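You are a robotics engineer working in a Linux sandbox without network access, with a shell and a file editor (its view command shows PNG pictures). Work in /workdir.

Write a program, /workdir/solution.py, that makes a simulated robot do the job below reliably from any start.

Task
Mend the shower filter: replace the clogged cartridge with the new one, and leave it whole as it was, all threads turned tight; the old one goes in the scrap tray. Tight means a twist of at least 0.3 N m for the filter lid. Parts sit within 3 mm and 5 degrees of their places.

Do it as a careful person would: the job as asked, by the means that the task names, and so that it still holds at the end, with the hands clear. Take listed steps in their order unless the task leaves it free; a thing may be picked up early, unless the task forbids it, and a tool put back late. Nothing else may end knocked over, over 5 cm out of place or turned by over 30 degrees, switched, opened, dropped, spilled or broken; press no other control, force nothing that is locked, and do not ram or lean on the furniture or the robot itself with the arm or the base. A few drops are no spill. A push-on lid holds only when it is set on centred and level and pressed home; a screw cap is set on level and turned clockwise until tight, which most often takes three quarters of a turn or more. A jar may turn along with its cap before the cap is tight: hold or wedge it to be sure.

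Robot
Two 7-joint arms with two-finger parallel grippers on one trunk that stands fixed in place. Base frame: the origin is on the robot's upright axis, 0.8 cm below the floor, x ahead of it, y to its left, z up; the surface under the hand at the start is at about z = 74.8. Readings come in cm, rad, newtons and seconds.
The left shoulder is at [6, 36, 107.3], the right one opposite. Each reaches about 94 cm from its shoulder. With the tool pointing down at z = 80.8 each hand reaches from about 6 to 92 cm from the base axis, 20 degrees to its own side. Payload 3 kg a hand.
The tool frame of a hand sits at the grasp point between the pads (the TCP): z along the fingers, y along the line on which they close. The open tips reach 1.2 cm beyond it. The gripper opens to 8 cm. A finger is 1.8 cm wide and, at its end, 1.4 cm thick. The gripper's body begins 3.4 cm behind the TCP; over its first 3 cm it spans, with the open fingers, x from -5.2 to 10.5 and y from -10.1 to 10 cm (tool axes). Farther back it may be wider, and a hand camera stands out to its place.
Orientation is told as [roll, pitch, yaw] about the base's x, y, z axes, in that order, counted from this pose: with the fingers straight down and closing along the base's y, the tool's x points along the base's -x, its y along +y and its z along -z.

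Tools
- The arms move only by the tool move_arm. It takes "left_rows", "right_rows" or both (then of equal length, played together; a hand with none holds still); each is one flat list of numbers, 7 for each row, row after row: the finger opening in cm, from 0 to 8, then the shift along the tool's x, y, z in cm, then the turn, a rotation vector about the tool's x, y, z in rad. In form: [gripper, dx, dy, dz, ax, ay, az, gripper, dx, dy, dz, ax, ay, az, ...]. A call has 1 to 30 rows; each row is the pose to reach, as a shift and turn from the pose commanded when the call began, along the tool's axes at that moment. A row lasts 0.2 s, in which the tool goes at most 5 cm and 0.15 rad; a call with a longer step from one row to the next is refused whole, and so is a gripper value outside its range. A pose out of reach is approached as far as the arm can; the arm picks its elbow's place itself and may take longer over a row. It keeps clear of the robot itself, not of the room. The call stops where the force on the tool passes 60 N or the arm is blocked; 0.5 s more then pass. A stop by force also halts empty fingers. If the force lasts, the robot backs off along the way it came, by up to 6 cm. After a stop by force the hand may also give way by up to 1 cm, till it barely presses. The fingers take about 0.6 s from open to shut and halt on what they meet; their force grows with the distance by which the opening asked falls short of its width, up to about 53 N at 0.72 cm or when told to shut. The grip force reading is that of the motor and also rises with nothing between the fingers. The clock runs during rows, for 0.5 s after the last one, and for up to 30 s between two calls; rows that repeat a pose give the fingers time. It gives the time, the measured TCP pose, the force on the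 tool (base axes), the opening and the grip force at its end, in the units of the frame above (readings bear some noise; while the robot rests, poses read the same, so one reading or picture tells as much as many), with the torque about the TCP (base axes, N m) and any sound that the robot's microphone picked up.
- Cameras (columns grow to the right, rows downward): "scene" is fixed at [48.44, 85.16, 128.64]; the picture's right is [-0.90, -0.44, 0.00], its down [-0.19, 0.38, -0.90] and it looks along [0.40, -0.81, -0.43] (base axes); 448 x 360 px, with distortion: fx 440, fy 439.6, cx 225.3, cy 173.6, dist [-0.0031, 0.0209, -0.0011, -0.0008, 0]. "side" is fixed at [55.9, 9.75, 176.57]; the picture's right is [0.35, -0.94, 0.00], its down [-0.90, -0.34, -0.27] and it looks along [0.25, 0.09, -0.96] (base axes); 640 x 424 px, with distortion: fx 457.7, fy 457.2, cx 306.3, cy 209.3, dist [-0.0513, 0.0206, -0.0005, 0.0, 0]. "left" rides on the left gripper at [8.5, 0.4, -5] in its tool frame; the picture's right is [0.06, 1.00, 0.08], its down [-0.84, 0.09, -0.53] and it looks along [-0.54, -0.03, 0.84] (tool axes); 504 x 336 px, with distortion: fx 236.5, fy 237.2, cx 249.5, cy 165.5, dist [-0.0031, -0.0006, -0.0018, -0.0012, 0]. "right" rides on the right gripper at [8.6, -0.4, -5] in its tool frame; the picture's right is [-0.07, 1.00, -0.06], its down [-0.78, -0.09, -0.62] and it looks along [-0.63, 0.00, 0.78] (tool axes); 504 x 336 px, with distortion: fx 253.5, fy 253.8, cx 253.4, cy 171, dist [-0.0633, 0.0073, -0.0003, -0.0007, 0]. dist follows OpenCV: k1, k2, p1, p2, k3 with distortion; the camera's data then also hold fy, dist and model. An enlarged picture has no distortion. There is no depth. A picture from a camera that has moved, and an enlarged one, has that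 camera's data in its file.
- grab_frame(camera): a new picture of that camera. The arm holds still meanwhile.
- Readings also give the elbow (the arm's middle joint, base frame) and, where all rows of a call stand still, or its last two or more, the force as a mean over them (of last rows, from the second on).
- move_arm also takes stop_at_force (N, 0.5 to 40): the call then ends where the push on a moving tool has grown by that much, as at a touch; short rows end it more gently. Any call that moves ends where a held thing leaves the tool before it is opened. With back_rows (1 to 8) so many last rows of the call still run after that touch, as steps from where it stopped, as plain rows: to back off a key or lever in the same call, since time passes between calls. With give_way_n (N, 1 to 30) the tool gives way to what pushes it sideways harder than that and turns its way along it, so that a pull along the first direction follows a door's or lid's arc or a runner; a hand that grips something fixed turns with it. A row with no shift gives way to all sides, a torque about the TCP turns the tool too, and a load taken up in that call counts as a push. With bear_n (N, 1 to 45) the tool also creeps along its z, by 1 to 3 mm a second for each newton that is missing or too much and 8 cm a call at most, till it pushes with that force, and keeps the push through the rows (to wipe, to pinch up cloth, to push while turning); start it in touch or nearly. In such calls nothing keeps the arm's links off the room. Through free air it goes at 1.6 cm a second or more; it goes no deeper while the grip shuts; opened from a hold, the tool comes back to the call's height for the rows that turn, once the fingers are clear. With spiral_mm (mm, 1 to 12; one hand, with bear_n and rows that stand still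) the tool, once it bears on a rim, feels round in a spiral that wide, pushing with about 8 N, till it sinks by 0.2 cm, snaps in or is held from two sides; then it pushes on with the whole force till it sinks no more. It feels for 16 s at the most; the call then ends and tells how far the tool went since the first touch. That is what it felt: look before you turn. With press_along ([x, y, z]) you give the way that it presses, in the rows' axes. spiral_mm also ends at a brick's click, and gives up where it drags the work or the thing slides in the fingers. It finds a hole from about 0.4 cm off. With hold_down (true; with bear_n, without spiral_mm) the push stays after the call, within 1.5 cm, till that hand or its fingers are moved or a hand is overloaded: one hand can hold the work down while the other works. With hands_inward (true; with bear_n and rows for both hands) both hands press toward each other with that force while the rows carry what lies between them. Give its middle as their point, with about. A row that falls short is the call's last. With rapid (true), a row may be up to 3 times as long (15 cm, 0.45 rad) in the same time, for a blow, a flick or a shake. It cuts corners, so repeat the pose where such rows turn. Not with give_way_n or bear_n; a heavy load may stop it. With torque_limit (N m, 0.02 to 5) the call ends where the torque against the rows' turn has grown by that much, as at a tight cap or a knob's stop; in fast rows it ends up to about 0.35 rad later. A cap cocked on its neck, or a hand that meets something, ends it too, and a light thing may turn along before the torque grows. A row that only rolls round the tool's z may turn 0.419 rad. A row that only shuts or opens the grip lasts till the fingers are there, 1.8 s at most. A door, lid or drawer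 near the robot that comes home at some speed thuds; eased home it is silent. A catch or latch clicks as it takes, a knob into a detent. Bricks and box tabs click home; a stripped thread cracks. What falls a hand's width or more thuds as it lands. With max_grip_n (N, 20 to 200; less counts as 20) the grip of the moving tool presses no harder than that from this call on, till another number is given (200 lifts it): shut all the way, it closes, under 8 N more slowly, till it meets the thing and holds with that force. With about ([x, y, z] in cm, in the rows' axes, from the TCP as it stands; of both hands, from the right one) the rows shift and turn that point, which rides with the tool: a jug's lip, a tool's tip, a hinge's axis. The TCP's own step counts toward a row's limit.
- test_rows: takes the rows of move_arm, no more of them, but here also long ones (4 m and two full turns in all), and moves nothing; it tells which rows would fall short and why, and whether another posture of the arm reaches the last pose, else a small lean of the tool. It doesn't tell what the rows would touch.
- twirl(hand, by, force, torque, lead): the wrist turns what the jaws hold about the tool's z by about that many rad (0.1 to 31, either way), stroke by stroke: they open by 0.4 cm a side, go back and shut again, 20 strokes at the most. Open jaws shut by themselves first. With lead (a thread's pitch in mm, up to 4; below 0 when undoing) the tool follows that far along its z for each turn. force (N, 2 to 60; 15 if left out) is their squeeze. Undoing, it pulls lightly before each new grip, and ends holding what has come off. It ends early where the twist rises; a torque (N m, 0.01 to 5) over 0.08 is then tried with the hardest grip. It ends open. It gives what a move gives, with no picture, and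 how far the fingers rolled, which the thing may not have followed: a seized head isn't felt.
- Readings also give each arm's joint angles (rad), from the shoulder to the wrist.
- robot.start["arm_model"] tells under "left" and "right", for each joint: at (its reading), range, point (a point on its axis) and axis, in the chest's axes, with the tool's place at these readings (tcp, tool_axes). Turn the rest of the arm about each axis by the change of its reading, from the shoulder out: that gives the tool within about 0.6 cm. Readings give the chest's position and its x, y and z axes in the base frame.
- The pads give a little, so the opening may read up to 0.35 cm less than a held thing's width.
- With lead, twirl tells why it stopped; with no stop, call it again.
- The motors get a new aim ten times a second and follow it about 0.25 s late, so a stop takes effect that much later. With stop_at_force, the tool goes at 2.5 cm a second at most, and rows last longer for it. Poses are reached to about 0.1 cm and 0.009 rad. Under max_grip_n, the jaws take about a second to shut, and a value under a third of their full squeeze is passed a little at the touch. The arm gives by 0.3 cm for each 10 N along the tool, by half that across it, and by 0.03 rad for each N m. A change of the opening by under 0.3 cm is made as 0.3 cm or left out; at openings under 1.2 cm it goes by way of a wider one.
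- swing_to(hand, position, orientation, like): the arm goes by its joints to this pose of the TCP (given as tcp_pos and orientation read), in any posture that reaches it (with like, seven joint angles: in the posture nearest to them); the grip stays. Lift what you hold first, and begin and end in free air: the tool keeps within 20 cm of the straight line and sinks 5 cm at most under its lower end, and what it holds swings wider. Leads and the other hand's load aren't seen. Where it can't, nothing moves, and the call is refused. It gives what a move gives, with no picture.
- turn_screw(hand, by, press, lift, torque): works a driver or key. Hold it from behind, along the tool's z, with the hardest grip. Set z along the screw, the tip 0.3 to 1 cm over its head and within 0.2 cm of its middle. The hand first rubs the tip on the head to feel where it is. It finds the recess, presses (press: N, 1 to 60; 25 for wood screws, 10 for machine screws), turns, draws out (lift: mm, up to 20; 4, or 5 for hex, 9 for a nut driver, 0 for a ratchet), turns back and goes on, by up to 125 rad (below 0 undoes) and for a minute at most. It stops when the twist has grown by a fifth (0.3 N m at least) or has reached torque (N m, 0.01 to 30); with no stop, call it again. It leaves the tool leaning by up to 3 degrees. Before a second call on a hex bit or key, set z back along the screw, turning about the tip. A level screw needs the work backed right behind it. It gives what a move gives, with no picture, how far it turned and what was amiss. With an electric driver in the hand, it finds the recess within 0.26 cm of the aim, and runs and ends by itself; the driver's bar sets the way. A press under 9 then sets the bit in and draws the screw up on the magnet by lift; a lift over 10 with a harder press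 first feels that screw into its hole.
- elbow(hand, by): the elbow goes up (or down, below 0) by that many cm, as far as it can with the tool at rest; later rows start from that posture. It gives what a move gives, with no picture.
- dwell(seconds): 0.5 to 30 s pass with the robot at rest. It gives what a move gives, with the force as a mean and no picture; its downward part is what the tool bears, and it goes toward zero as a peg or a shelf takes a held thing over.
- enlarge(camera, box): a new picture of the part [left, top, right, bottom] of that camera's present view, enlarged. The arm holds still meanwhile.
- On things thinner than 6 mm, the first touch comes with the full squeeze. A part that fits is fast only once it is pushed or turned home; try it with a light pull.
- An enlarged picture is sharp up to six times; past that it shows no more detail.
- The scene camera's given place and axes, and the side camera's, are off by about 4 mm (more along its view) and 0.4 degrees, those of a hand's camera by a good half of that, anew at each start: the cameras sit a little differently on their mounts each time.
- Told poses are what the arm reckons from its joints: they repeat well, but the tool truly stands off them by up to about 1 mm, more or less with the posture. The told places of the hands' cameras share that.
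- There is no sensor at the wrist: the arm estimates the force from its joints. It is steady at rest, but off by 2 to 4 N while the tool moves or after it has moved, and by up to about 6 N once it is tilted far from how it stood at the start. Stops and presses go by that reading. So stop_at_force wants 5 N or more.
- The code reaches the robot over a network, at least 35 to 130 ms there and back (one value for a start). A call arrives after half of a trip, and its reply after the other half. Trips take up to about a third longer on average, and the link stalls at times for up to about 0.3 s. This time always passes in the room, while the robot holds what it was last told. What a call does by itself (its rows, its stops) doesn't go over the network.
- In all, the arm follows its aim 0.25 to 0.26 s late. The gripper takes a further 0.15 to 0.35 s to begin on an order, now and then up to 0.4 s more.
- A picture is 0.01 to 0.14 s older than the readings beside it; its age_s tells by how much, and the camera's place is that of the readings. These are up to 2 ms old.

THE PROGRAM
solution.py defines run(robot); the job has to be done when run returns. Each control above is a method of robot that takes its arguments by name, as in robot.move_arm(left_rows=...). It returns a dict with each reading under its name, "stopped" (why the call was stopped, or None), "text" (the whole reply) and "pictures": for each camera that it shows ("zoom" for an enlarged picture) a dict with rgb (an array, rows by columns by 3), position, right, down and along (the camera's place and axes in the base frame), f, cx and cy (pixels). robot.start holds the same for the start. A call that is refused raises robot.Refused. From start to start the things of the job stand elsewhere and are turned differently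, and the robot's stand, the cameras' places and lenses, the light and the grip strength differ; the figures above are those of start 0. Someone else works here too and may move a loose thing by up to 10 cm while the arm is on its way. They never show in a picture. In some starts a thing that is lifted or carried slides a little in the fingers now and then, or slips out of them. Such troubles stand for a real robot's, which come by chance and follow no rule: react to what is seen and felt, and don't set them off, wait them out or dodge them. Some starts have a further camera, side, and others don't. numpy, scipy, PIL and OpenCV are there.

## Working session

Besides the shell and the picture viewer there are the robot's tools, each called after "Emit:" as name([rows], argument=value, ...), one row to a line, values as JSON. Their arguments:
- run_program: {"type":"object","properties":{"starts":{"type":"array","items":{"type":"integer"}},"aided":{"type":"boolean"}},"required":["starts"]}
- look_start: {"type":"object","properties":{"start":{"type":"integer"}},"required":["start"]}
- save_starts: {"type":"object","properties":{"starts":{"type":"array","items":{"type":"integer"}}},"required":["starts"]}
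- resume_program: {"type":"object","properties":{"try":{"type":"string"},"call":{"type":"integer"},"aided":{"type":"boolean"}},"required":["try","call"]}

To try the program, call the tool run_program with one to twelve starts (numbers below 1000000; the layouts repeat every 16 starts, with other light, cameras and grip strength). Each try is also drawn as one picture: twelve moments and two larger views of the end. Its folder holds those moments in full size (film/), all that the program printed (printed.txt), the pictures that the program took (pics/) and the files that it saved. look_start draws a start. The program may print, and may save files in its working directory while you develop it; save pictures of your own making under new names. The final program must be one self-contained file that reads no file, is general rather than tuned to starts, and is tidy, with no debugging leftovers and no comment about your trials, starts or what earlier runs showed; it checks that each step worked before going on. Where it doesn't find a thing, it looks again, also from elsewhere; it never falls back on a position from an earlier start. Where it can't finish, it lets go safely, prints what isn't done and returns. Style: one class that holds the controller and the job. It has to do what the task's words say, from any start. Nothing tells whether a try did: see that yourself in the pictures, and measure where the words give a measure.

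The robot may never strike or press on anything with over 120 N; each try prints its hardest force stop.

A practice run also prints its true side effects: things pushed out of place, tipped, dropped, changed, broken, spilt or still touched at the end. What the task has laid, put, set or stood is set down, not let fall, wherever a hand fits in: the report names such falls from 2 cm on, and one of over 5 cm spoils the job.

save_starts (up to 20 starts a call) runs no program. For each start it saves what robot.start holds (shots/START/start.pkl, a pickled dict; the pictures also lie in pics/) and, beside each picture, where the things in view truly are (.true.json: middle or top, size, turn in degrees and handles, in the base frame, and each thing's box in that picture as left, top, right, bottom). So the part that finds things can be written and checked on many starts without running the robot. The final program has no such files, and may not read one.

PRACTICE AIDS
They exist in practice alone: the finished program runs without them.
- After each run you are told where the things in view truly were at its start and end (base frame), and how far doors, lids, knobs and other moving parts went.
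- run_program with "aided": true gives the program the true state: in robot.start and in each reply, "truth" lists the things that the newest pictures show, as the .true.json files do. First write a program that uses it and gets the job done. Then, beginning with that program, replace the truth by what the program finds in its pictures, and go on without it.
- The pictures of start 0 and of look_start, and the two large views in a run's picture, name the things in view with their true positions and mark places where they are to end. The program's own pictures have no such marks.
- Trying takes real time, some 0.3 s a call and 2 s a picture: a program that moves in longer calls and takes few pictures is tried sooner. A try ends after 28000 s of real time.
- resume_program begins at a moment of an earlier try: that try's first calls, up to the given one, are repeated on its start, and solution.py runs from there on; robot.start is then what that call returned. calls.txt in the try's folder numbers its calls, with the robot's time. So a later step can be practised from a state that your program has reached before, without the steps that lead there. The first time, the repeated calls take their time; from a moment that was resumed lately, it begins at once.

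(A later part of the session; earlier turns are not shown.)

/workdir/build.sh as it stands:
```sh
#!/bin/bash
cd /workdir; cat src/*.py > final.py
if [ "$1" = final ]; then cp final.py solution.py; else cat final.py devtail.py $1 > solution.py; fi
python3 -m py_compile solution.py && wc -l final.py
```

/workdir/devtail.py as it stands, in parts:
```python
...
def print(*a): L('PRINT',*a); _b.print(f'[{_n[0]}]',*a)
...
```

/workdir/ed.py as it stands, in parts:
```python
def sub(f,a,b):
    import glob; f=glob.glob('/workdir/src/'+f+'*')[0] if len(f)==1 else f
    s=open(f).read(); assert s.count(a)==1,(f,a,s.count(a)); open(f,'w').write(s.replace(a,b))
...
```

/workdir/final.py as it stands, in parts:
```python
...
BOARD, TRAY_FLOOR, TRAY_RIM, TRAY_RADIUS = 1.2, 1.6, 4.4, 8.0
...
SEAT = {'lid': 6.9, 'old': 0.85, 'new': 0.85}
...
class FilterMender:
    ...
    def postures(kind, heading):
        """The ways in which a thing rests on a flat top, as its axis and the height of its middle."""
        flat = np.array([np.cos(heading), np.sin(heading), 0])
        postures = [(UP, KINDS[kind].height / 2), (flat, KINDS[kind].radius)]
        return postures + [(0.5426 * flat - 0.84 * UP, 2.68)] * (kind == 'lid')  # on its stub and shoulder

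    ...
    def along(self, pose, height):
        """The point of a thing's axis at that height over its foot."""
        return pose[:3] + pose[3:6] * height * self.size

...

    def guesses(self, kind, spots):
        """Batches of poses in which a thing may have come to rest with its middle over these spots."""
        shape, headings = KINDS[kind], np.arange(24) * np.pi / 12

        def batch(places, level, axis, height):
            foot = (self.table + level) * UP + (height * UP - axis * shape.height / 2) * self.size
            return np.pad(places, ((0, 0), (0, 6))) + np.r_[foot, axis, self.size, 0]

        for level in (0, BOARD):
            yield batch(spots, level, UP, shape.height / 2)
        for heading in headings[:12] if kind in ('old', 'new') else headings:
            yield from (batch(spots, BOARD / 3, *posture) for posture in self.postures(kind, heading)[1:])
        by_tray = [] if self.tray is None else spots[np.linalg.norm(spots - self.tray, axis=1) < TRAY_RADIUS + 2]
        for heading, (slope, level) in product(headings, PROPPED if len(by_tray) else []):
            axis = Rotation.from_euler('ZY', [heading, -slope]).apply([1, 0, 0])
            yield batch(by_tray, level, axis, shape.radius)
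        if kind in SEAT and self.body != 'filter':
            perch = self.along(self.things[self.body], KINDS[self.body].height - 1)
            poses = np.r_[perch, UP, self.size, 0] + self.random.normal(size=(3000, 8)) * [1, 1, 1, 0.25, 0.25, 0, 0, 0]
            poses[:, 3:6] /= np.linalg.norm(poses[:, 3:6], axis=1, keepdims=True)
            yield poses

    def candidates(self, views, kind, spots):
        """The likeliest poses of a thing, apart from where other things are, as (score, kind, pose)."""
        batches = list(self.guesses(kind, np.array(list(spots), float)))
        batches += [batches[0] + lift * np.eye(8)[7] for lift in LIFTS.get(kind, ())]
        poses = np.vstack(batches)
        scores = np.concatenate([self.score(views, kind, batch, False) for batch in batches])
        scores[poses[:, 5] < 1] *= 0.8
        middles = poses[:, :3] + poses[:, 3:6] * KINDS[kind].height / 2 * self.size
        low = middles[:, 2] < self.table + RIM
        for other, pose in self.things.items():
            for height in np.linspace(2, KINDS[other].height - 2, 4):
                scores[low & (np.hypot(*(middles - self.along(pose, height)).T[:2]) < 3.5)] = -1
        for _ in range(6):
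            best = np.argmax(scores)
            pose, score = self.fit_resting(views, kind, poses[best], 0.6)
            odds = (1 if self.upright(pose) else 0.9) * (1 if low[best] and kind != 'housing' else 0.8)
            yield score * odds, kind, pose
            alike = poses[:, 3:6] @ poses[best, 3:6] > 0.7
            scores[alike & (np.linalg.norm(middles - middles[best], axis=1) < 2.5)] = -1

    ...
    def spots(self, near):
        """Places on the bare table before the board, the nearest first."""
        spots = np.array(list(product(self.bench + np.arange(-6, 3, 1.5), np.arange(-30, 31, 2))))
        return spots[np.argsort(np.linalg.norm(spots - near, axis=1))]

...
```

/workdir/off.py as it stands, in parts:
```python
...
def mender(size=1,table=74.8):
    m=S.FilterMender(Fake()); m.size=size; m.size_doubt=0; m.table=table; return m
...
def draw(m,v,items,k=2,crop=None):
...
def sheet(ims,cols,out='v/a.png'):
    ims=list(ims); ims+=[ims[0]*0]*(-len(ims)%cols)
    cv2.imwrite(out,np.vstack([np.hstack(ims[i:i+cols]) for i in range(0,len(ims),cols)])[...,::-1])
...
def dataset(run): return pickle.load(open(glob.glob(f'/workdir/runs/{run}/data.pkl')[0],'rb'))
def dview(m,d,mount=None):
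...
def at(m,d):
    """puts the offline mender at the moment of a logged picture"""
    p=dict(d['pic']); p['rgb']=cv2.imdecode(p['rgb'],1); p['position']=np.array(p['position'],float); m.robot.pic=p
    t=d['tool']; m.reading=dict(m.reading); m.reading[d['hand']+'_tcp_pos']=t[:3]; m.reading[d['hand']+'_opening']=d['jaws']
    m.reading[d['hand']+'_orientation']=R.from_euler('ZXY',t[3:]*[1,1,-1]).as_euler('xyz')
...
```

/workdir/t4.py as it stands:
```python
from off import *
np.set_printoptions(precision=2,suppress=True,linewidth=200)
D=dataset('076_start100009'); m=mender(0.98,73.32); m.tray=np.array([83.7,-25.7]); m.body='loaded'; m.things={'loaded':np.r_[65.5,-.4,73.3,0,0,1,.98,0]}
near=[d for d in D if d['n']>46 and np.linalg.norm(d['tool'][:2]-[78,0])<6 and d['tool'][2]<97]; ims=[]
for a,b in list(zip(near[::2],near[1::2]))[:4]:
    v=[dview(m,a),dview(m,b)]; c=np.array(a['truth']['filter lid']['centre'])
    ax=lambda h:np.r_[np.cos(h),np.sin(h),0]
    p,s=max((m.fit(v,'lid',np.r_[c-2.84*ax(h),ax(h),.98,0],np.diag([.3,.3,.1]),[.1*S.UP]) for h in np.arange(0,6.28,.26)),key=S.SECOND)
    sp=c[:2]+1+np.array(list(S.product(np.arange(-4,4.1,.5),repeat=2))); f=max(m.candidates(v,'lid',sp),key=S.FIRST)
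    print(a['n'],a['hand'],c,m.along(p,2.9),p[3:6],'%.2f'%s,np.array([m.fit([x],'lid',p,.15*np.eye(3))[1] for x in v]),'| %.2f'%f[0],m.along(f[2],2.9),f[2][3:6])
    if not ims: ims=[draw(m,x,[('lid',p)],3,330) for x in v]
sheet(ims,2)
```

```bash
cd /workdir && cat src/f_twohands.py src/g_job.py
```

```text
    # ---------------------------------------------------------------- work on the housing

    def holding_pose(self, spot, back=0.5):
        """The left hand lies flat: under the lid if there is one, else clear of a rising cartridge."""
        height, lean = (4.95, -1.43) if self.body == 'filter' else (5.55, -1.55)
        return np.array([spot[0], spot[1] + back, self.table + height, QUARTER, 0, lean])

    def twisting_pose(self, pose, swing):
        """The right hand leans away from the left one's camera."""
        return self.backed(np.r_[self.along(pose, 9.7 + pose[7]), QUARTER + swing, 0, 0.92], 0.25)

    def is_workable(self, pose):
        """Whether both hands get at the housing at that pose, once the next part is on it."""
        part = CARRIES.get(STATES[self.stage + 1])
        above = np.r_[pose[:2], self.table + TRAVEL_HEIGHT, 0, 0, 0]
        tools = [self.holding_pose(pose, back) for back in (0.5, 4, 8)]
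        tools += [self.twisting_pose(np.r_[pose[:7], 0], swing) for swing in (-SWING, 0, SWING)]
        return (self.upright(pose) and pose[2] < self.table + 0.8 and pose[0] < self.bench + 3
                and all(self.reaches(hand, above) for hand in SIDE)
                and all(self.crowding(tool, self.body, part) < 0.2 for tool in tools))

    def settle(self):
        """Sees that the housing stands where it can be worked on."""
        if not self.is_workable(self.things[self.body]):
            self.fetch(self.body, np.array([self.bench, 0]))
            self.set_down(self.work_spot(), self.table)

    def work_spot(self):
        for spot in self.spots((self.bench, 0)):
            if self.is_free(spot) and self.is_workable(np.r_[spot, self.table, UP, self.size, 0]):
                return spot
        raise RuntimeError('there is no room to work on the housing')

    def hold_housing(self):
        self.settle()
        self.travel('left', self.holding_pose(self.things[self.body], 8))
        pose = self.confirm('left', self.body)
        self.move('left', self.holding_pose(pose, 5.5))
        if self.feel('left', self.holding_pose(pose), 0.5):
            raise RuntimeError('the left hand met something before the housing')
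        self.grip('left', BODY_WIDTH)
        pose[0] = self.pose('left')[0]

    def leave_housing(self):
        self.open_jaws('left', self.body)
        self.move('left', self.raised(self.holding_pose(self.things[self.body], 8), 1), pace=1.5)
        self.confirm('left', self.body)
        self.rest('left')

    def held_twisting(self, way):
        """Holds the housing and grips the lid anew for each stroke; way 1 undoes it, -1 does it up.

        Gives the pose at which each stroke is to end, and the twist that is read before it.
        """
        self.hold_housing()
        pose, width = self.things['filter'], self.reading['left_opening']
        start = self.twisting_pose(pose, -way * SWING)
        self.travel('right', self.backed(start, 7))
        if self.feel('right', start, 0.5):
            raise RuntimeError('the right hand met something before the lid')
        for _ in range(STROKES):
            bias = self.twist()
            self.grip('right', 2 * KINDS['lid'].radius)
            if np.linalg.norm(self.reading['right_force']) > STRAIN or self.reading['left_opening'] < width - 0.3:
                raise RuntimeError('the filter sits awry between the hands')
            yield self.twisting_pose(pose, way * SWING), bias
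            pose[7] = np.clip(pose[7] + way * 2 * SWING * LEAD, 0, THREAD)
            self.open_jaws('right')
            self.turn_to('right', start)
            self.move('right', self.twisting_pose(pose, -way * SWING), pace=0.4)

    def withdraw(self):
        """Takes both hands off the housing and the part that it carries."""
        self.open_jaws('right')
        self.move('right', self.backed(self.pose('right'), 8), pace=1.5)
        self.leave_housing()

    def twist(self):
        """The twist between the two hands; above zero it tightens the lid."""
        return (self.reading['right_moment'][2] - self.reading['left_moment'][2]) / 2

    def start_thread(self, hand):
        """Gives the lid a first short turn under a light push, as far as the wrist allows."""
        tool = self.pose(hand)
        room = np.clip(tool[3] - self.mid_yaw(hand, tool) + ROLL, 0, 1.1)
        press, turn = np.diag([0, 0, -0.5, -room, 0, 0])[2:4]
        self.follow(hand, tool + [press, press + turn, turn], 0.4, 0.06)

    def tighten_lid(self):
        """Turns till the twist is well over what is asked, or the pads slip under a good one.

        Tells whether that came about with the lid down on its seat. A cocked lid is not forced.
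        """
        snug, tight = 0, False
        for end, bias in self.held_twisting(-1):
            limit, turn, rise = (TIGHT, 0.03, 0) if self.things['filter'][7] < THREAD / 2 else (SNUG, 0.05, -0.3)
            self.turn_to('right', end, turn, rise, torque_limit=SNUG)
            twists = [self.twist() - bias]
            while min(twists[-2:]) < limit and self.pose('right')[3] > end[3] + 0.03 and len(twists) < 40:
                self.nudge('right', yaw=-0.02)
                twists.append(self.twist() - bias)
            snug = snug + 1 if twists[-1] > SNUG else 0
            tight = min(twists[-2:]) >= limit or snug == 2
            if tight:
                print(f'The lid has taken a twist of {twists[-1]:.2f} N m.')
                break
        self.withdraw()
        return tight and self.things['filter'][7] < THREAD / 3

    def comes_off(self):
        """Tries the gripped lid with a light pull. A freed lid stays up, or it would catch again."""
        gap = (self.pose('right') - self.pose('left'))[2]
        self.nudge('right', rise=0.6)
        if (self.pose('right') - self.pose('left'))[2] > gap + 0.45:
            self.things['filter'][7] = THREAD + 0.5
            return True
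        self.nudge('right', rise=-0.6)
        return False

    def remove_lid(self, rest):
        """Unscrews the lid and sets it aside."""
        for end, _ in self.held_twisting(1):
            self.turn_to('right', end, 0.06)
            if self.things['filter'][7] > THREAD / 2 and self.comes_off():
                self.take_off(rest)
                self.draw_away()
                return self.set_aside(self.lid_place())
        raise RuntimeError('the lid does not come off')

    def take_off(self, rest):
        """Notes that the lid or cartridge now goes with the right hand, and what rests without it."""
        part, pose = CARRIES[self.body], self.things.pop(self.body)
        self.bear('right', part, np.r_[self.along(pose, SEAT[part] + pose[7]), pose[3:7], 0])
        self.body, self.things[rest] = rest, np.r_[pose[:7], 0]

    def draw_away(self):
        """Lifts the freed part clear of the held housing, and lets go of that."""
        self.lift()
        self.carry(self.pose('right') + [3, -7, 0, 0, 0, 0])
        self.leave_housing()

    def grip_cartridge(self):
        """Holds the housing and grips the cartridge in it; gives the TCP's height for a seated one."""
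        self.hold_housing()
        pose = self.things[self.body]
        tool = np.r_[self.along(pose, RIM + pose[7]) + 1.7 * UP, QUARTER, 0, 0.6]
        self.travel('right', self.backed(tool, 5))
        self.feel('right', tool, 0.5)
        self.grip('right', 2 * KINDS['old'].radius)
        return tool[2] - pose[7] * self.size

    def work_cartridge(self, height):
        """Slides it till the TCP is that high, turning it to and fro where it binds; tells if it got there."""
        way, bias = np.sign(height - self.pose('right')[2]), self.push('right')
        for _ in range(STROKES):
            self.nudge('right', rise=0.6 * way)
            if way * (bias - self.push('right')) > DRAG:
                self.follow('right', self.pose('right') + np.outer([0.25, -0.25, 0], np.eye(6)[3]), turn=0.06)
            if way * (bias - self.push('right')) > PUSH:
                break
            if way * (self.pose('right')[2] - height) > 0:
                return True
        return False

    def put_on(self, part):
        """Fetches the cartridge or the lid and lowers it as far as it will go; gives the hand."""
        hand = self.fetch(part, self.things[self.body][:2])
        housing = self.things[self.body]
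        self.bring_over(housing[:2], self.along(housing, KINDS[self.body].height)[2])
        housing, score = self.fit(self.watch_load(), 'flank', housing, 0.4 * np.eye(3)[:2])
        if score < LIKELY:
            raise RuntimeError('the housing is not where it was')
        self.things[self.body] = housing
        seated = self.raised(self.stance(housing[:2], self.along(housing, SEAT[part])[2] + 6), -6)
        for aside in ASIDES:
            tool, above = seated + np.pad(aside, (0, 4)), self.raised(self.pose(hand), 0.9)
            self.move(hand, above, np.r_[tool[:2], above[2], tool[3:]], pace=0.4)
            self.feel(hand, self.raised(tool, -0.5), 0.4)
            if part == 'new':
                self.feel(hand, self.raised(tool, -1), 0.3, PUSH)
            lift = max(self.pose(hand)[2] - tool[2], 0) / self.size
            if lift < min(ENTERED[part]):
                break
        if lift > max(ENTERED[part]):
            raise RuntimeError(f'the {NAMES[part]} does not go on the housing')
        del self.things[self.body]
        self.body = STATES[self.stage + 1]
        self.things[self.body] = np.r_[self.load_pose()[:2], housing[2:7], lift]
        return hand

    def press_home(self):
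        """Presses on the new cartridge with shut fingertips; tells whether it is then down in its seat."""
        pose = self.things['loaded']
        hand = self.nearer_hand(pose)
        yaw = self.bearing(hand, pose)
        self.travel(hand, np.r_[self.along(pose, 15 + pose[7]), yaw, 0, 0])
        seated = np.r_[self.along(self.confirm(hand, 'loaded'), KINDS['loaded'].height) + TIP * UP, yaw, 0, 0]
        above = self.raised(seated, self.pose(hand)[2] - seated[2])
        self.set_jaws(hand, 0)
        self.move(hand, above)
        bias = self.push(hand)
        self.feel(hand, self.raised(seated, -1))
        for _ in range(STROKES):
            proud = self.pose(hand)[2] - seated[2]
            if self.push(hand) - bias > PRESS or proud < -0.8 or self.follow(hand, [self.raised(seated, proud - 0.3)]):
                break
        self.move(hand, above, pace=1.5)
        self.set_jaws(hand, OPEN)
        return abs(proud) < 0.35

    # ---------------------------------------------------------------- the job

    def get_ready(self):
        """Feels the table's height, stands the filter before the robot and checks the cameras on it."""
        if self.bench is None:
            self.bench = self.things['filter'][0] - 14.5
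            spot = self.work_spot()
            self.travel('left', np.r_[spot, TABLE + TIP + 4, 0, 0, 0])
            if not self.feel('left', np.r_[spot, TABLE + TIP - 4, 0, 0, 0]):
                self.bench = None
                raise RuntimeError('the table is not to be felt')
            self.table = self.pose('left')[2] - TIP
            for pose in filter(self.upright, self.things.values()):
                pose[2:6] = self.table + BOARD, *UP
        if self.size_doubt:
            self.home = self.things['filter'][:2]
        self.settle()
        self.calibrate()

    def open_filter(self):
        if self.body == 'filter':
            self.remove_lid('clogged')
        elif not self.upright(self.things['lid']) or np.linalg.norm(self.things['lid'][:2] - self.lid_place()) > 5:
            self.fetch('lid', self.lid_place())
            self.set_aside(self.lid_place())

    def lid_place(self):
        return np.array([self.bench - 1.5, -20])

    def pull_old(self):
        if self.body == 'clogged':
            seated = self.grip_cartridge()
            self.take_off('housing')
            if not self.work_cartridge(seated + (RIM - SEAT['old']) * self.size + CLEARANCE):
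                raise RuntimeError('the old cartridge does not come out')
            self.draw_away()

    def discard_old(self):
        self.pull_old()  # it may have slipped back in
        if not self.load and not self.old_is_in_tray():
            self.fetch('old', self.tray)
        if self.load:
            self.set_down(self.tray, self.table + TRAY_FLOOR)
            view = self.overlook(self.tray)
            tray = self.red_box(view)
            self.things['old'], score = self.fit_resting([view], 'old', self.things['old'], 0.4)
            if tray is None or np.linalg.norm(tray - self.tray) > 2 or score < LIKELY or not self.old_is_in_tray():
                raise RuntimeError('the old cartridge is not to be seen in the tray')

    def old_is_in_tray(self):
        pose = self.things['old']
        middle = self.along(pose, KINDS['old'].height / 2)
        low = pose[2] < self.table + TRAY_RIM - 1.5 if self.upright(pose) else middle[2] < self.table + TRAY_RIM + 0.3
        return low and np.linalg.norm(middle[:2] - self.tray) < 2.5

    def work_new_in(self):
        seated = self.grip_cartridge()
        self.work_cartridge(seated - 0.3)
        self.things['loaded'][7] = max(self.pose('right')[2] - seated, 0) / self.size
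        self.withdraw()

    def insert_new(self):
        if self.body == 'housing' or not self.upright(self.things['loaded']):
            self.settle()
        if self.body == 'housing':
            self.put_on('new')
            self.release('loaded', self.things['loaded'])
        binds = self.things['loaded'][7] > 1.2 and self.is_workable(self.things['loaded'])
        if binds or not self.press_home():
            self.work_new_in()
            if not self.press_home():
                raise RuntimeError('the new cartridge is not in its seat')

    def close_filter(self):
        if self.body == 'loaded':
            self.settle()
            self.start_thread(self.put_on('lid'))
            self.release('filter', self.things['filter'])
        if not self.tighten_lid():
            self.remove_lid('loaded')
            raise RuntimeError('the lid did not go down on its seat')

    def put_back(self):
        if not self.upright(self.things['filter']) or np.linalg.norm(self.things['filter'][:2] - self.home) > 1:
            self.fetch('filter', self.home)
            self.set_down(self.home, self.table + BOARD)

    def attempt(self, step):
        """Does a step; after a setback it lets go, sees how things stand and goes on from there."""
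        for tried in range(ATTEMPTS):
            try:
                if tried or not self.things:
                    self.let_go()
                    self.take_stock()
                step()
                return True
            except (RuntimeError, self.robot.Refused) as setback:
                print(f'Setback: {setback}.')
        return False

    def mend(self):
        steps = [(0, self.get_ready, 'getting the filter'), (0, self.open_filter, 'taking the lid off'),
                 (1, self.pull_old, 'pulling the old cartridge out'),
                 (1, self.discard_old, 'putting the old cartridge in the tray'),
                 (2, self.insert_new, 'seating the new cartridge'),
                 (3, self.close_filter, 'screwing the lid tight'), (4, self.put_back, 'putting the filter back')]
        undone, stuck = [], False
        for stage, step, words in steps:
            self.stage = stage
            if stuck or not self.attempt(step):
                undone.append(words)
                self.things, stuck = {}, stuck or step != self.discard_old  # the scrap holds nothing up
        try:
            self.let_go()
        except (RuntimeError, self.robot.Refused):
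            undone.append('taking the hands clear')
        print(f'Not done: {", ".join(undone)}.' if undone else 'The filter is mended.')


def run(robot):
    FilterMender(robot).mend()
```

```bash
cd /workdir && grep -n "def fit_resting" -A32 src/b_vision.py; cat ed.py; sed -n 1,60p off.py; time python3 t4.py
```

```text
153:    def fit_resting(self, views, kind, pose, doubt, slant_cost=0.08):
154-        """Fits a thing at rest: flat on what bears it, unless the pictures clearly say otherwise."""
155-        shifts = np.diag([doubt, doubt, 0.4])
156-        free, score = self.fit(views, kind, pose, shifts, 0.08 * null_space([pose[3:6]]).T)
157-        fits = [(score - (0.22 / len(views) if self.rests(kind, free) else slant_cost), free, score)]
158-        for drop, start in self.rests(kind, pose) or self.rests(kind, free):
159-            flat, score = self.fit(views, kind, start, shifts * [1, 1, 0.15], [0.08 * UP])
160-            fits.append((score - 0.07 * np.sqrt(drop), flat, score))
161-        _, pose, score = max(fits, key=FIRST)
162-        if kind in CARRIES and 0.9 < pose[5] < 1:  # a cocked part makes the whole look tilted
163-            erect = np.r_[self.along(pose, RIM / 2)[:2], pose[2], UP, pose[6:]]
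164-            pose, _ = max((self.fit(views, 'flank', start, shifts) for start in (pose, erect)), key=SECOND)
165-        return pose, score
166-
167-    @staticmethod
168-    def upright(pose):
169-        return pose[5] > np.cos(0.12)
170-
171-    def along(self, pose, height):
172-        """The point of a thing's axis at that height over its foot."""
173-        return pose[:3] + pose[3:6] * height * self.size
174-
def sub(f,a,b):
    import glob; f=glob.glob('/workdir/src/'+f+'*')[0] if len(f)==1 else f
    s=open(f).read(); assert s.count(a)==1,(f,a,s.count(a)); open(f,'w').write(s.replace(a,b))
def method(f,name,text):
    import glob,re; f=glob.glob('/workdir/src/'+f+'*')[0]; s=open(f).read()
    m=re.search(r'(    @staticmethod\n)?    def '+name+r'\(.*?(?=^    (def |@|# -)|^def |\Z)',s,re.S|re.M); assert m,name
    open(f,'w').write(s[:m.start()]+(text.strip('\n')+'\n\n' if text else '')+s[m.end():])
"""offline helpers around final.py"""
import json,glob,pickle,numpy as np,cv2,importlib
from PIL import Image
from types import SimpleNamespace
import final as S
def load(f):
    p=json.load(open(f.replace('.png','.json'))); p['rgb']=np.array(Image.open(f).convert('RGB')); p['position']=np.array(p['position']); return p
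class Fake:
    start={h+k:v for h in('left','right') for k,v in(('_tcp_pos',[60,0,100]),('_orientation',[0,0,0]))}
    def grab_frame(s,camera): return {'pictures':{camera:s.pic}}
def mender(size=1,table=74.8):
    m=S.FilterMender(Fake()); m.size=size; m.size_doubt=0; m.table=table; return m
def view(m,f,place=None):
    m.robot.pic=p=load(f); mo=m.mounts; m.mounts={}; v=m.look('left'); m.mounts=mo
    K=np.array([[p['f'],0,p['cx']],[0,p.get('fy',p['f']),p['cy']],[0,0,1]])
    v.raw=cv2.undistort(p['rgb'],K,np.array(p.get('dist',[0]*5),float))
    if place is not None: v.place=np.float32(place)
    return v
def draw(m,v,items,k=2,crop=None):
    im=cv2.resize(v.raw,None,fx=k,fy=k,interpolation=cv2.INTER_CUBIC); X=[];Y=[]
    for (kind,p),col in zip(items,[(0,255,0),(255,0,255),(255,255,0),(0,255,255)]*3):
        x,y,tx,ty,seen=m.project(v,m.samples[kind][0],np.atleast_2d(p).astype(np.float32)); X+=list(x[0]);Y+=list(y[0])
        for a,b,c,d,e in zip(x[0],y[0],tx[0],ty[0],seen[0]):
            n=3/np.hypot(c,d)
            if e and abs(a)<5000 and abs(b)<5000: cv2.line(im,(int((a+.5)*k-c*n),int((b+.5)*k-d*n)),(int((a+.5)*k+c*n),int((b+.5)*k+d*n)),col,1)
    if crop:
        cx,cy=(min(X)+max(X))/2*k,(min(Y)+max(Y))/2*k
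        im=cv2.getRectSubPix(im,(crop,crop),(float(cx),float(cy)))
    return im
def sheet(ims,cols,out='v/a.png'):
    ims=list(ims); ims+=[ims[0]*0]*(-len(ims)%cols)
    cv2.imwrite(out,np.vstack([np.hstack(ims[i:i+cols]) for i in range(0,len(ims),cols)])[...,::-1])
NAME={'lid':'filter lid','new':'new cartridge','old':'clogged cartridge'}
def dataset(run): return pickle.load(open(glob.glob(f'/workdir/runs/{run}/data.pkl')[0],'rb'))
def dview(m,d,mount=None):
    p=dict(d['pic']); p['rgb']=cv2.imdecode(p['rgb'],1); p['position']=np.array(p['position'],float); m.robot.pic=p
    mo=m.mounts; m.mounts={}; v=m.look('left'); m.mounts=mo
    K=np.array([[p['f'],0,p['cx']],[0,p.get('fy',p['f']),p['cy']],[0,0,1]])
    v.raw=cv2.undistort(p['rgb'],K,np.array(p.get('dist',[0]*5),float))
    mount=d['mount'] if mount is None else mount
    if mount is not None and mount.ndim==2: v.matrix=np.float32(v.matrix@R.from_rotvec(m.axes(d['tool'])@mount[1]).as_matrix().T); mount=mount[0]
    if mount is not None: v.place=np.float32(p['position']+m.axes(d['tool'])@mount)
    return v
from scipy.spatial.transform import Rotation as R
def tview(m,run,d,rot=True):
    x=pickle.load(open('/workdir/mounts2.pkl','rb'))[run,d['hand']]; v=dview(m,d,x[:3]); m.size=x[6]
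    if rot: v.matrix=np.float32(v.matrix@R.from_rotvec(m.axes(d['tool'])@x[3:6]).as_matrix())
    return v
def tpose(m,d,k):
    t=d['truth'][NAME.get(k,'filter housing')]; p=np.r_[t['centre'][:2],t['foot_top_z'][0],0,0,1,m.size,0]
    if k in S.CARRIES: p[7]=(d['truth'][NAME[S.CARRIES[k]]]['foot_top_z'][0]-p[2])/m.size-S.SEAT[S.CARRIES[k]]
    return p
def at(m,d):
    """puts the offline mender at the moment of a logged picture"""
    p=dict(d['pic']); p['rgb']=cv2.imdecode(p['rgb'],1); p['position']=np.array(p['position'],float); m.robot.pic=p
    t=d['tool']; m.reading=dict(m.reading); m.reading[d['hand']+'_tcp_pos']=t[:3]; m.reading[d['hand']+'_opening']=d['jaws']
    m.reading[d['hand']+'_orientation']=R.from_euler('ZXY',t[3:]*[1,1,-1]).as_euler('xyz')
def calibrated(run,D):
    i=next(i for i,d in enumerate(D) if d['mount'] is not None); M=pickle.load(open('/workdir/mounts2.pkl','rb'))
    m=mender(D[i]['size'],D[i]['table']); seq=iter(D[i-4:i]); m.things['filter']=tpose(m,D[i-4],'filter')
60 right [80.3  0.2 77.4] [80.26 -0.14 77.4 ] [-0.99  0.15  0.  ] 0.39 [0.38 0.41] | 0.35 [80.22 -0.14 77.45] [-0.99  0.15  0.  ]
127 left [80.3  0.2 77.4] [80.26 -0.13 77.37] [-0.99  0.15  0.  ] 0.39 [0.4 0.4] | 0.36 [64.71 -0.92 83.97] [-0.03 -0.05  1.  ]
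204 left [80.3  0.2 77.4] [80.27 -0.11 77.44] [-0.99  0.14  0.  ] 0.41 [0.41 0.42] | 0.37 [80.24 -0.11 77.48] [-0.99  0.14  0.  ]
248 right [80.3  0.2 77.4] [80.29 -0.16 77.25] [-0.99  0.15  0.  ] 0.38 [0.38 0.39] | 0.34 [64.85 -0.83 81.79] [-0.09  0.2   0.98]
real	0m16.363s
user	0m16.503s
sys	0m0.076s
```

```bash
cd /workdir && sed -n 120,152p src/b_vision.py; echo ----; cat cand.py; echo ----; cat t7322.py; ls runs | tail -40 | tr '\n' ' '; nproc
```

```text
        for turn in turns:
            sway = np.cross(turn, pose[3:6])
            freedoms.append(np.r_[-sway * KINDS[kind].grip * self.size, sway, 0, 0])
        freedoms += [np.eye(8)[6] * self.size_doubt, np.eye(8)[7] * lift * (kind in CARRIES)]
        freedoms = np.array([way for way in freedoms if way.any()])
        pose = np.r_[pose[:6], self.size, pose[7]]
        fits = []
        for ways in (freedoms, 0.3 * freedoms):  # a wide search alone may settle on a neighbouring edge
            shares, score = self.search(views, kind, pose, [ways] * len(views))
            fits.append((pose + shares @ ways, score))
        pose, score = max(fits, key=SECOND)
        return np.r_[pose[:3], pose[3:6] / np.linalg.norm(pose[3:6]), pose[6], max(pose[7], 0)], score

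    @staticmethod
    def postures(kind, heading):
        """The ways in which a thing rests on a flat top, as its axis and the height of its middle."""
        flat = np.array([np.cos(heading), np.sin(heading), 0])
        postures = [(UP, KINDS[kind].height / 2), (flat, KINDS[kind].radius)]
        return postures + [(0.5426 * flat - 0.84 * UP, 2.68)] * (kind == 'lid')  # on its stub and shoulder

    def rests(self, kind, pose):
        """The poses near that one in which a thing rests flat on the table, the board or the tray."""
        half = KINDS[kind].height / 2
        middle = self.along(pose, half)
        levels = [0] if any(np.linalg.norm(middle[:2] - spot) < 3.5 for spot in self.bare) else [0, BOARD, TRAY_FLOOR]
        rests = []
        for (axis, height), level in product(self.postures(kind, np.arctan2(pose[4], pose[3])), levels):
            drop = middle[2] - self.table - level - height * self.size
            if abs(drop) < 1.5 and (self.upright(pose) if axis is UP else axis @ pose[3:6] > np.cos(0.3)):
                for lift in {pose[7], max(pose[7] + drop, 0) if kind in CARRIES and abs(drop) > 0.5 else pose[7]}:
                    rests.append((abs(drop), np.r_[middle - drop * UP - axis * half * self.size, axis, pose[6], lift]))
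        return rests

----
from off import *
from itertools import product
import sys,time
np.set_printoptions(precision=1,suppress=True,linewidth=200)
for a in sys.argv[1:]:
    run,*I=a.split(','); D=dataset(run); d=D[int(I[0])]; m=mender(d['size'],d['table']); V=[tview(m,run,D[int(i)],False) for i in I]
    print(a,{k[:9]:(t['centre'],t['tilt']) for k,t in d['truth'].items() if 'board' not in k and 'leaf' not in k and 'tray' not in k})
    for k in ('filter','clogged','housing','loaded','lid','old','new'):
        t0=time.time(); C=sorted(m.candidates(V,k,product(range(*S.SEARCH_X),range(*S.SEARCH_Y))),key=lambda c:-c[0])
        print('  %8s'%k,*['%.2f %s %d|'%(s,m.along(p,S.KINDS[k].height/2),np.degrees(np.arccos(p[5]))) for s,_,p in C[:3]])
----
from off import *
run='071_start7322'
calls=[l.split() for l in open(f'runs/{run}/calls.txt') if 'grab_frame' in l]
f=sorted((x for x in glob.glob(f'runs/{run}/pics/*.png') if '/000_' not in x),key=lambda x:int(x.split('/')[-1].split('_')[0]))
A={int(c[0]):x for c,x in zip(calls,f)}
m=mender(1.0,74.5)
def plan(v,z,x0=68,x1=112,y0=-30,y1=30,cell=.16):
    y,x=np.meshgrid(np.arange(y0,y1,cell),np.arange(x0,x1,cell))
    ray=((np.dstack([x,y,x*0+z])-v.place)@v.matrix.T).astype(np.float32)
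    p=cv2.remap(v.raw,ray[...,:2]/np.maximum(ray[...,2:],.5),None,1)
    for X in range(70,112,10): p[int((X-x0)/cell),::4]=(0,255,0)
    return p
if __name__=='__main__':
    print(len(f),len(calls),max(A))
    ims=[plan(view(m,A[k]),z) for k,z in((314,74.5),(380,74.5),(339,77.3),(378,77.3))]
    for r in('060_start150','060_start152','060_start153','060_start147'):
        D=dataset(r); d=D[1]; t=D[8]['table']; p=plan(dview(m,d),t); c=D[0]['truth']['filter lid']['centre']
        ims.append(cv2.circle(p,(int((c[1]+30)/.16),int((c[0]-68)/.16)),4,(255,255,0),-1))
    sheet(ims,4)
070_start227 071_start1316 071_start2317 071_start300 071_start301 071_start302 071_start303 071_start3318 071_start4319 071_start5320 071_start6321 071_start7322 071_start8323 072_start7322 073_start400 073_start401 073_start402 073_start403 073_start404 073_start405 073_start406 073_start407 073_start408 073_start409 073_start410 073_start411 074_start100009 074_start110010 074_start120013 074_start412 074_start413 074_start414 074_start415 074_start50016 074_start60001 074_start70002 074_start80003 074_start90008 075_start100009 076_start100009 2
```

```bash
cd /workdir && cp -r src src_076 && python3 - <<'E'
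from ed import *
sub('c','''    def guesses(self, kind, spots):
        """Batches of poses in which a thing may have come to rest with its middle over these spots."""''',
'''    def guesses(self, kind, spots, levels):
        """Batches of poses in which a thing may stand, or lie at these levels, with its middle over these spots."""''')
sub('c','''        for heading in headings[:12] if kind in ('old', 'new') else headings:
            yield from (batch(spots, BOARD / 3, *posture) for posture in self.postures(kind, heading)[1:])
''','''        for heading, level in product(headings[:12] if kind in ('old', 'new') else headings, levels):
            yield from (batch(spots, level, *posture) for posture in self.postures(kind, heading)[1:])
''')
sub('c','''        if kind in SEAT and self.body != 'filter':
''','''        if kind in SEAT and self.body != 'filter' and np.hypot(*(spots - self.things[self.body][:2]).T).min() < 2:
''')
sub('c','''        batches = list(self.guesses(kind, np.array(list(spots), float)))
''','''        levels = [0, BOARD] if len(views) > 1 else [BOARD / 3]  # one view does not tell them apart
        batches = list(self.guesses(kind, np.array(list(spots), float), levels))
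''')
E
./build.sh final; awk 'length>120' final.py; time python3 t4.py
cat > t12.py <<'E'
from off import *
import sys
np.set_printoptions(precision=1,suppress=True,linewidth=200)
D=dataset('076_start100009'); m=mender(0.98,73.32); m.tray=np.array([83.7,-25.7]); m.body='loaded'; m.things={'loaded':np.r_[65.5,-.4,73.3,0,0,1,.98,0]}
sv=[d for d in D if d['n']>46 and d['tool'][2]>102][:10]
for d in sv:
    v=dview(m,d); C=sorted(m.candidates([v],'lid',S.product(range(*S.SEARCH_X),v.place[1]+np.arange(-32,33))),key=lambda c:-c[0])
    print(d['n'],d['hand'],d['tool'][:2],*['%.2f %s %d|'%(s,m.along(p,2.9),np.degrees(np.arccos(p[5]))) for s,_,p in C[:4]])
E
time python3 t12.py
```

```text
1242 final.py
60 right [80.3  0.2 77.4] [80.26 -0.14 77.4 ] [-0.99  0.15  0.  ] 0.39 [0.38 0.41] | 0.35 [80.22 -0.14 77.46] [-0.99  0.15  0.  ]
127 left [80.3  0.2 77.4] [80.26 -0.13 77.37] [-0.99  0.15  0.  ] 0.39 [0.41 0.4 ] | 0.35 [80.22 -0.12 77.43] [-0.99  0.15  0.  ]
204 left [80.3  0.2 77.4] [80.26 -0.11 77.44] [-0.99  0.14  0.  ] 0.41 [0.41 0.42] | 0.37 [80.25 -0.11 77.47] [-0.99  0.14  0.  ]
248 right [80.3  0.2 77.4] [80.29 -0.16 77.25] [-0.99  0.15  0.  ] 0.38 [0.38 0.39] | 0.32 [81.74 -0.37 77.44] [ 0.99 -0.11  0.  ]
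47 right [ 59.  -17.1] 0.66 [52.5 -0.3 76.7] 84| 0.36 [68.8  2.8 75.9] 147| 0.33 [81.3  0.4 76.3] 90| 0.27 [82.   0.5 76. ] 146|
48 left [59.  16.9] 0.37 [81.4 -0.8 76.3] 90| 0.35 [82.  -0.5 77.5] 90| 0.30 [68.6 -4.4 75.9] 147| 0.23 [82.4 -1.5 76. ] 147|
76 right [ 58. -42.] 0.29 [ 50.9 -36.3  76. ] 147| 0.27 [ 50.1 -38.3  75.9] 146| 0.24 [ 49.9 -40.8  77.1] 146| 0.23 [ 50.9 -38.4  75.9] 147|
77 left [57.9 42.1] 0.47 [52.3 26.4 76.9] 84| 0.44 [48.2 26.8 76.2] 90| 0.37 [50.5 21.3 76.3] 90| 0.33 [53.9 14.  76. ] 147|
98 right [ 70.  -15.9] 0.35 [66.6  3.  75.9] 146| 0.34 [82.6  0.2 76.3] 90| 0.29 [82.1 -0.1 76. ] 146| 0.26 [81.  -0.  77.1] 146|
99 left [70. 16.] 0.38 [65.9 -5.2 75.9] 147| 0.32 [81.7 -0.3 77.5] 90| 0.29 [81.4 -1.1 76. ] 147| 0.25 [66.8 -4.1 75.9] 146|
117 right [ 48.  -24.1] 0.58 [72.9  4.8 76.4] 131| 0.38 [83.7  1.3 76. ] 147| 0.38 [81.3  0.5 76.3] 90| 0.37 [74.1  5.8 76.3] 90|
118 left [48.  23.9] 0.33 [47.4 -1.3 76.3] 90| 0.27 [84.4 -1.2 76. ] 147| 0.25 [81.6 -1.2 77.9] 90| 0.25 [82.  -0.7 77.5] 90|
141 right [ 59. -17.] 0.67 [52.6 -1.6 76.4] 84| 0.34 [69.   2.6 75.9] 146| 0.34 [81.3  0.4 76.3] 90| 0.27 [82.   0.6 76. ] 146|
142 left [59. 17.] 0.37 [81.3 -0.8 76.3] 90| 0.36 [81.9 -0.5 77.5] 90| 0.31 [68.6 -4.6 75.9] 146| 0.24 [82.4 -1.4 76. ] 147|
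real	0m15.840s
user	0m15.942s
sys	0m0.096s

real	0m17.796s
user	0m24.615s
sys	0m0.316s
```

```bash
cd /workdir && cat > t13.py <<'E'
from off import *
D=dataset('076_start100009'); m=mender(0.98,73.32); m.tray=np.array([83.7,-25.7]); m.body='loaded'; m.things={'loaded':np.r_[65.5,-.4,73.3,0,0,1,.98,0]}
ims=[]
for d in D:
  if d['n'] in (47,77,117,48):
    at(m,d); v=dview(m,d); C=sorted(m.candidates([v],'lid',S.product(range(*S.SEARCH_X),v.place[1]+np.arange(-32,33))),key=lambda c:-c[0])
    ims.append(draw(m,v,[('lid',p) for s,_,p in C[:3]],1))
sheet(ims,2)
E
python3 t13.py; sed -n 1,75p src/b_vision.py
```

```text
    # ---------------------------------------------------------------- matching shapes to pictures

    @staticmethod
    def sample(kind):
        """Outline points and tinted points as (radius, height, angle, view, sort, lifted).

        Angles of -1 and 1 are the limbs as the camera sees them, and 0 faces the camera.
        """
        edges, tints = [], []
        for shape in KINDS[kind].fixed + KINDS[kind].lifted:
            walls, rings, faces = shape
            lifted = shape in KINDS[kind].lifted
            base = SEAT[CARRIES[kind]] if lifted else 0
            for radius, low, high, tint, view in walls:
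                heights = np.linspace(low, high, int(np.ceil((high - low) * 1.5)) + 2)[1:-1] + base
                edges += product([radius], heights, [-1, 1], [view], [1], [lifted])
                heights = np.linspace(low, high, 5)[1:-1] + base
                tints += product([radius], heights, [-0.55, 0, 0.55], [view], [tint], [lifted])
            for radius, height, *views in rings:
                for half, view in enumerate(views):
                    angles = np.linspace(-1, 1, (19 if radius > 1 else 7) + 6 * half)[1::2] + 2 * half
                    edges += product([radius], [height + base], (angles + 2) % 4 - 2, [view], [0], [lifted])
            for radius, height, tint, view in faces:
                tints += product([radius], [height + base], np.arange(-2, 2, 0.5), [view], [tint], [lifted])
        return np.array(edges, np.float32), np.array(tints, np.float32)

    def look(self, hand):
        """Takes a picture and works out its maps of edge directions and of tints."""
        picture = self.robot.grab_frame(camera=hand)['pictures'][hand]
        lens = np.array([[picture['f'], 0, picture['cx']],
                         [0, picture.get('fy', picture['f']), picture['cy']], [0, 0, 1]])
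        distortion = np.array(picture.get('dist', [0] * 5), float)
        rgb = cv2.undistort(np.asarray(picture['rgb']), lens, distortion).astype(np.float32)
        edges = []
        level = cv2.GaussianBlur(rgb.mean(2), (0, 0), 8)[..., None] + 25
        for blur, crest in ((2.2, 1), (0.9, 5)):
            smooth = cv2.GaussianBlur(rgb, (0, 0), blur)
            across, down = (cv2.Sobel(smooth, -1, *way) * blur / 8 / level for way in ((1, 0), (0, 1)))
            power = (across ** 2 + down ** 2).sum(2) + 1e-9
            doubled = np.dstack([(across ** 2 - down ** 2).sum(2), 2 * (across * down).sum(2)])
            power = cv2.dilate(power, np.ones((crest, crest)))
            edges.append(doubled / (power + 0.03 * np.sqrt(power))[..., None])
        shift, turn = self.mounts.get(hand, np.zeros((2, 3))) @ self.axes(self.pose(hand)).T
        place = picture['position'] + shift
        matrix = lens @ Rotation.from_rotvec(turn).apply([picture['right'], picture['down'], picture['along']])
        return SimpleNamespace(rgb=smooth, edges=edges, tints=self.tints(smooth),
                               place=place.astype(np.float32), matrix=matrix.astype(np.float32))

    @staticmethod
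    def tints(rgb):
        """How well each pixel goes with each tint."""
        def ramp(value, none, full):
            return np.clip((value - none) / (full - none), 0, 1)

        red, green, blue = cv2.split(rgb)
        cool, ruddy = (blue - red) / (blue + red + 10), (red - green) / (red + green + 10)
        light = rgb.mean(2) / np.median(rgb.mean(2))
        plain = ramp(cool, 0.22, 0.08) * ramp(ruddy, 0.75, 0.55)
        brown = plain * ramp(light, 0.62, 0.47) * ramp(cool, -0.1, -0.25) * ramp(cool + ruddy, -0.02, -0.1)
        pale = plain * ramp(light, 0.12, 0.25) * ramp(cool, -0.48, -0.32) * ramp(ruddy, 0.26, 0.17)
        return np.dstack([ramp(cool, 0.02, 0.18), brown, pale, plain])

    @staticmethod
    def project(view, points, poses):
        """Pixels, outline directions and visibility of a shape's points, one row for each pose."""
        radius, height, angle, side, sort, lifted = points.T
        axis = poses[:, 3:6] / np.linalg.norm(poses[:, 3:6], axis=1, keepdims=True)
        sight = view.place - poses[:, :3]
        above = (sight * axis).sum(1, keepdims=True)
        front = sight - above * axis
        distance = np.linalg.norm(front, axis=1, keepdims=True) + 1e-6
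        front /= distance
        radius = radius * poses[:, 6:7]
        height = (height + lifted * np.maximum(poses[:, 7:8], -0.3)) * poses[:, 6:7]
        limb = np.arccos(np.minimum(radius / distance, 1))
```

View /workdir/v/a.png

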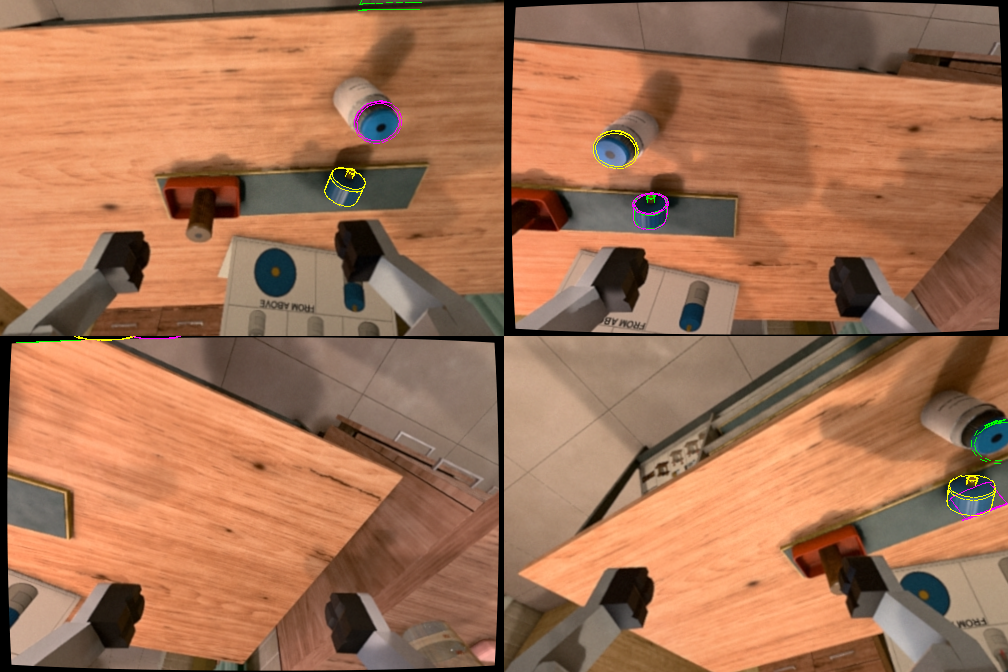

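```bash
cd /workdir && sed -n 75,119p src/b_vision.py; grep -n "def overlook" -A14 src/d_motion.py
```

```text
        limb = np.arccos(np.minimum(radius / distance, 1))
        turn = np.clip(angle, -1, 1) * limb + (angle - np.clip(angle, -1, 1)) * (np.pi - limb)
        cos, sin = np.cos(turn), np.sin(turn)
        foot, axis, front, flank = ((v @ view.matrix.T).T[:, :, None]
                                    for v in (-sight, axis, front, np.cross(axis, front)))
        ray = foot + height * axis + radius * (cos * front + sin * flank)
        x, y = ray[:2] / np.maximum(ray[2], 0.5)
        tangent = np.where(sort > 0, axis, cos * flank - sin * front)
        rows, columns = view.rgb.shape[:2]
        seen = (side * (above - height) >= 0) & (x > 0) & (y > 0) & (x < columns - 1) & (y < rows - 1)
        return x, y, tangent[0] - x * tangent[2], tangent[1] - y * tangent[2], seen

    def score(self, views, kind, poses, fine):
        """How well each pose agrees with the pictures' edges and tints."""
        poses = np.atleast_2d(poses).astype(np.float32)
        outline, tinted = self.samples[kind]
        wanted, total = tinted[:, 4].astype(int), 0
        for view in views:
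            x, y, dx, dy, seen = self.project(view, outline, poses)
            edge = cv2.remap(view.edges[fine], x, y, cv2.INTER_LINEAR)
            along = (edge[..., 0] * (dy * dy - dx * dx) - 2 * edge[..., 1] * dx * dy) / (dx * dx + dy * dy + 1e-9)
            least = (outline[:, 3] == ANY).sum() * (0.8 if fine else 1.2)
            edges = (along * seen).sum(1) / np.maximum(seen.sum(1), least)
            x, y, _, _, seen = self.project(view, tinted, poses)
            wrong = (1 - cv2.remap(view.tints, x, y, cv2.INTER_LINEAR)[:, np.arange(len(wanted)), wanted]) * seen
            shares = [wrong[:, wanted == tint].sum(1) / np.maximum(seen[:, wanted == tint].sum(1), 8)
                      for tint in set(wanted)]
            total += edges * (0.3 + 0.7 * np.prod(1 - np.square(shares), axis=0))
        return total / len(views)

    def search(self, views, kind, pose, freedoms, effort=1):
        """The shares of the freedoms (a set for each view) that make the pose agree best."""
        count = len(freedoms[0])
        mean, spread = np.zeros(count), np.eye(count)
        for turn in range(18 * effort):
            tries = np.clip(self.random.multivariate_normal(mean, spread, 150 * effort if turn > 1 else 1000), -3, 3)
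            merit = sum(self.score([view], kind, pose + tries @ ways, turn >= 5) for view, ways in zip(views, freedoms))
            best = tries[np.argsort(0.002 * (tries ** 2).sum(1) - merit)[:20 * effort]]
            spread = 0.2 * spread + 0.8 * (best - mean).T @ (best - mean) / len(best)
            mean = best.mean(0)
        return mean, float(np.median(merit)) / len(views)

    def fit(self, views, kind, pose, shifts, turns=(), lift=0.3):
        """The best pose near the given one, and its score; shifts, turns and lift tell how near."""
        freedoms = [np.r_[shift, np.zeros(5)] for shift in shifts]
161:    def overlook(self, place, side=0):
162-        """A close view of a place from the nearer hand, from behind it or from one side of that."""
163-        hand = self.nearer_hand(place)
164-        yaw = self.bearing(hand, place) + 0.9 * side
165-        spot = place[:2] - 3 * np.array([np.cos(yaw), np.sin(yaw)])
166-        with suppress(RuntimeError):  # a view from as near as the arm gets will do
167-            self.travel(hand, self.within_reach(hand, np.r_[spot, self.table + TRAVEL_HEIGHT, yaw, 0, 0]))
168-        return self.look(hand)
169-
170-    def set_jaws(self, hand, opening):
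171-        self.jaws[hand] = opening
172-        self.send(hand, np.zeros((3, 6)))
173-        return self.reading[hand + '_opening']
174-
175-    def grip(self, hand, width):
```

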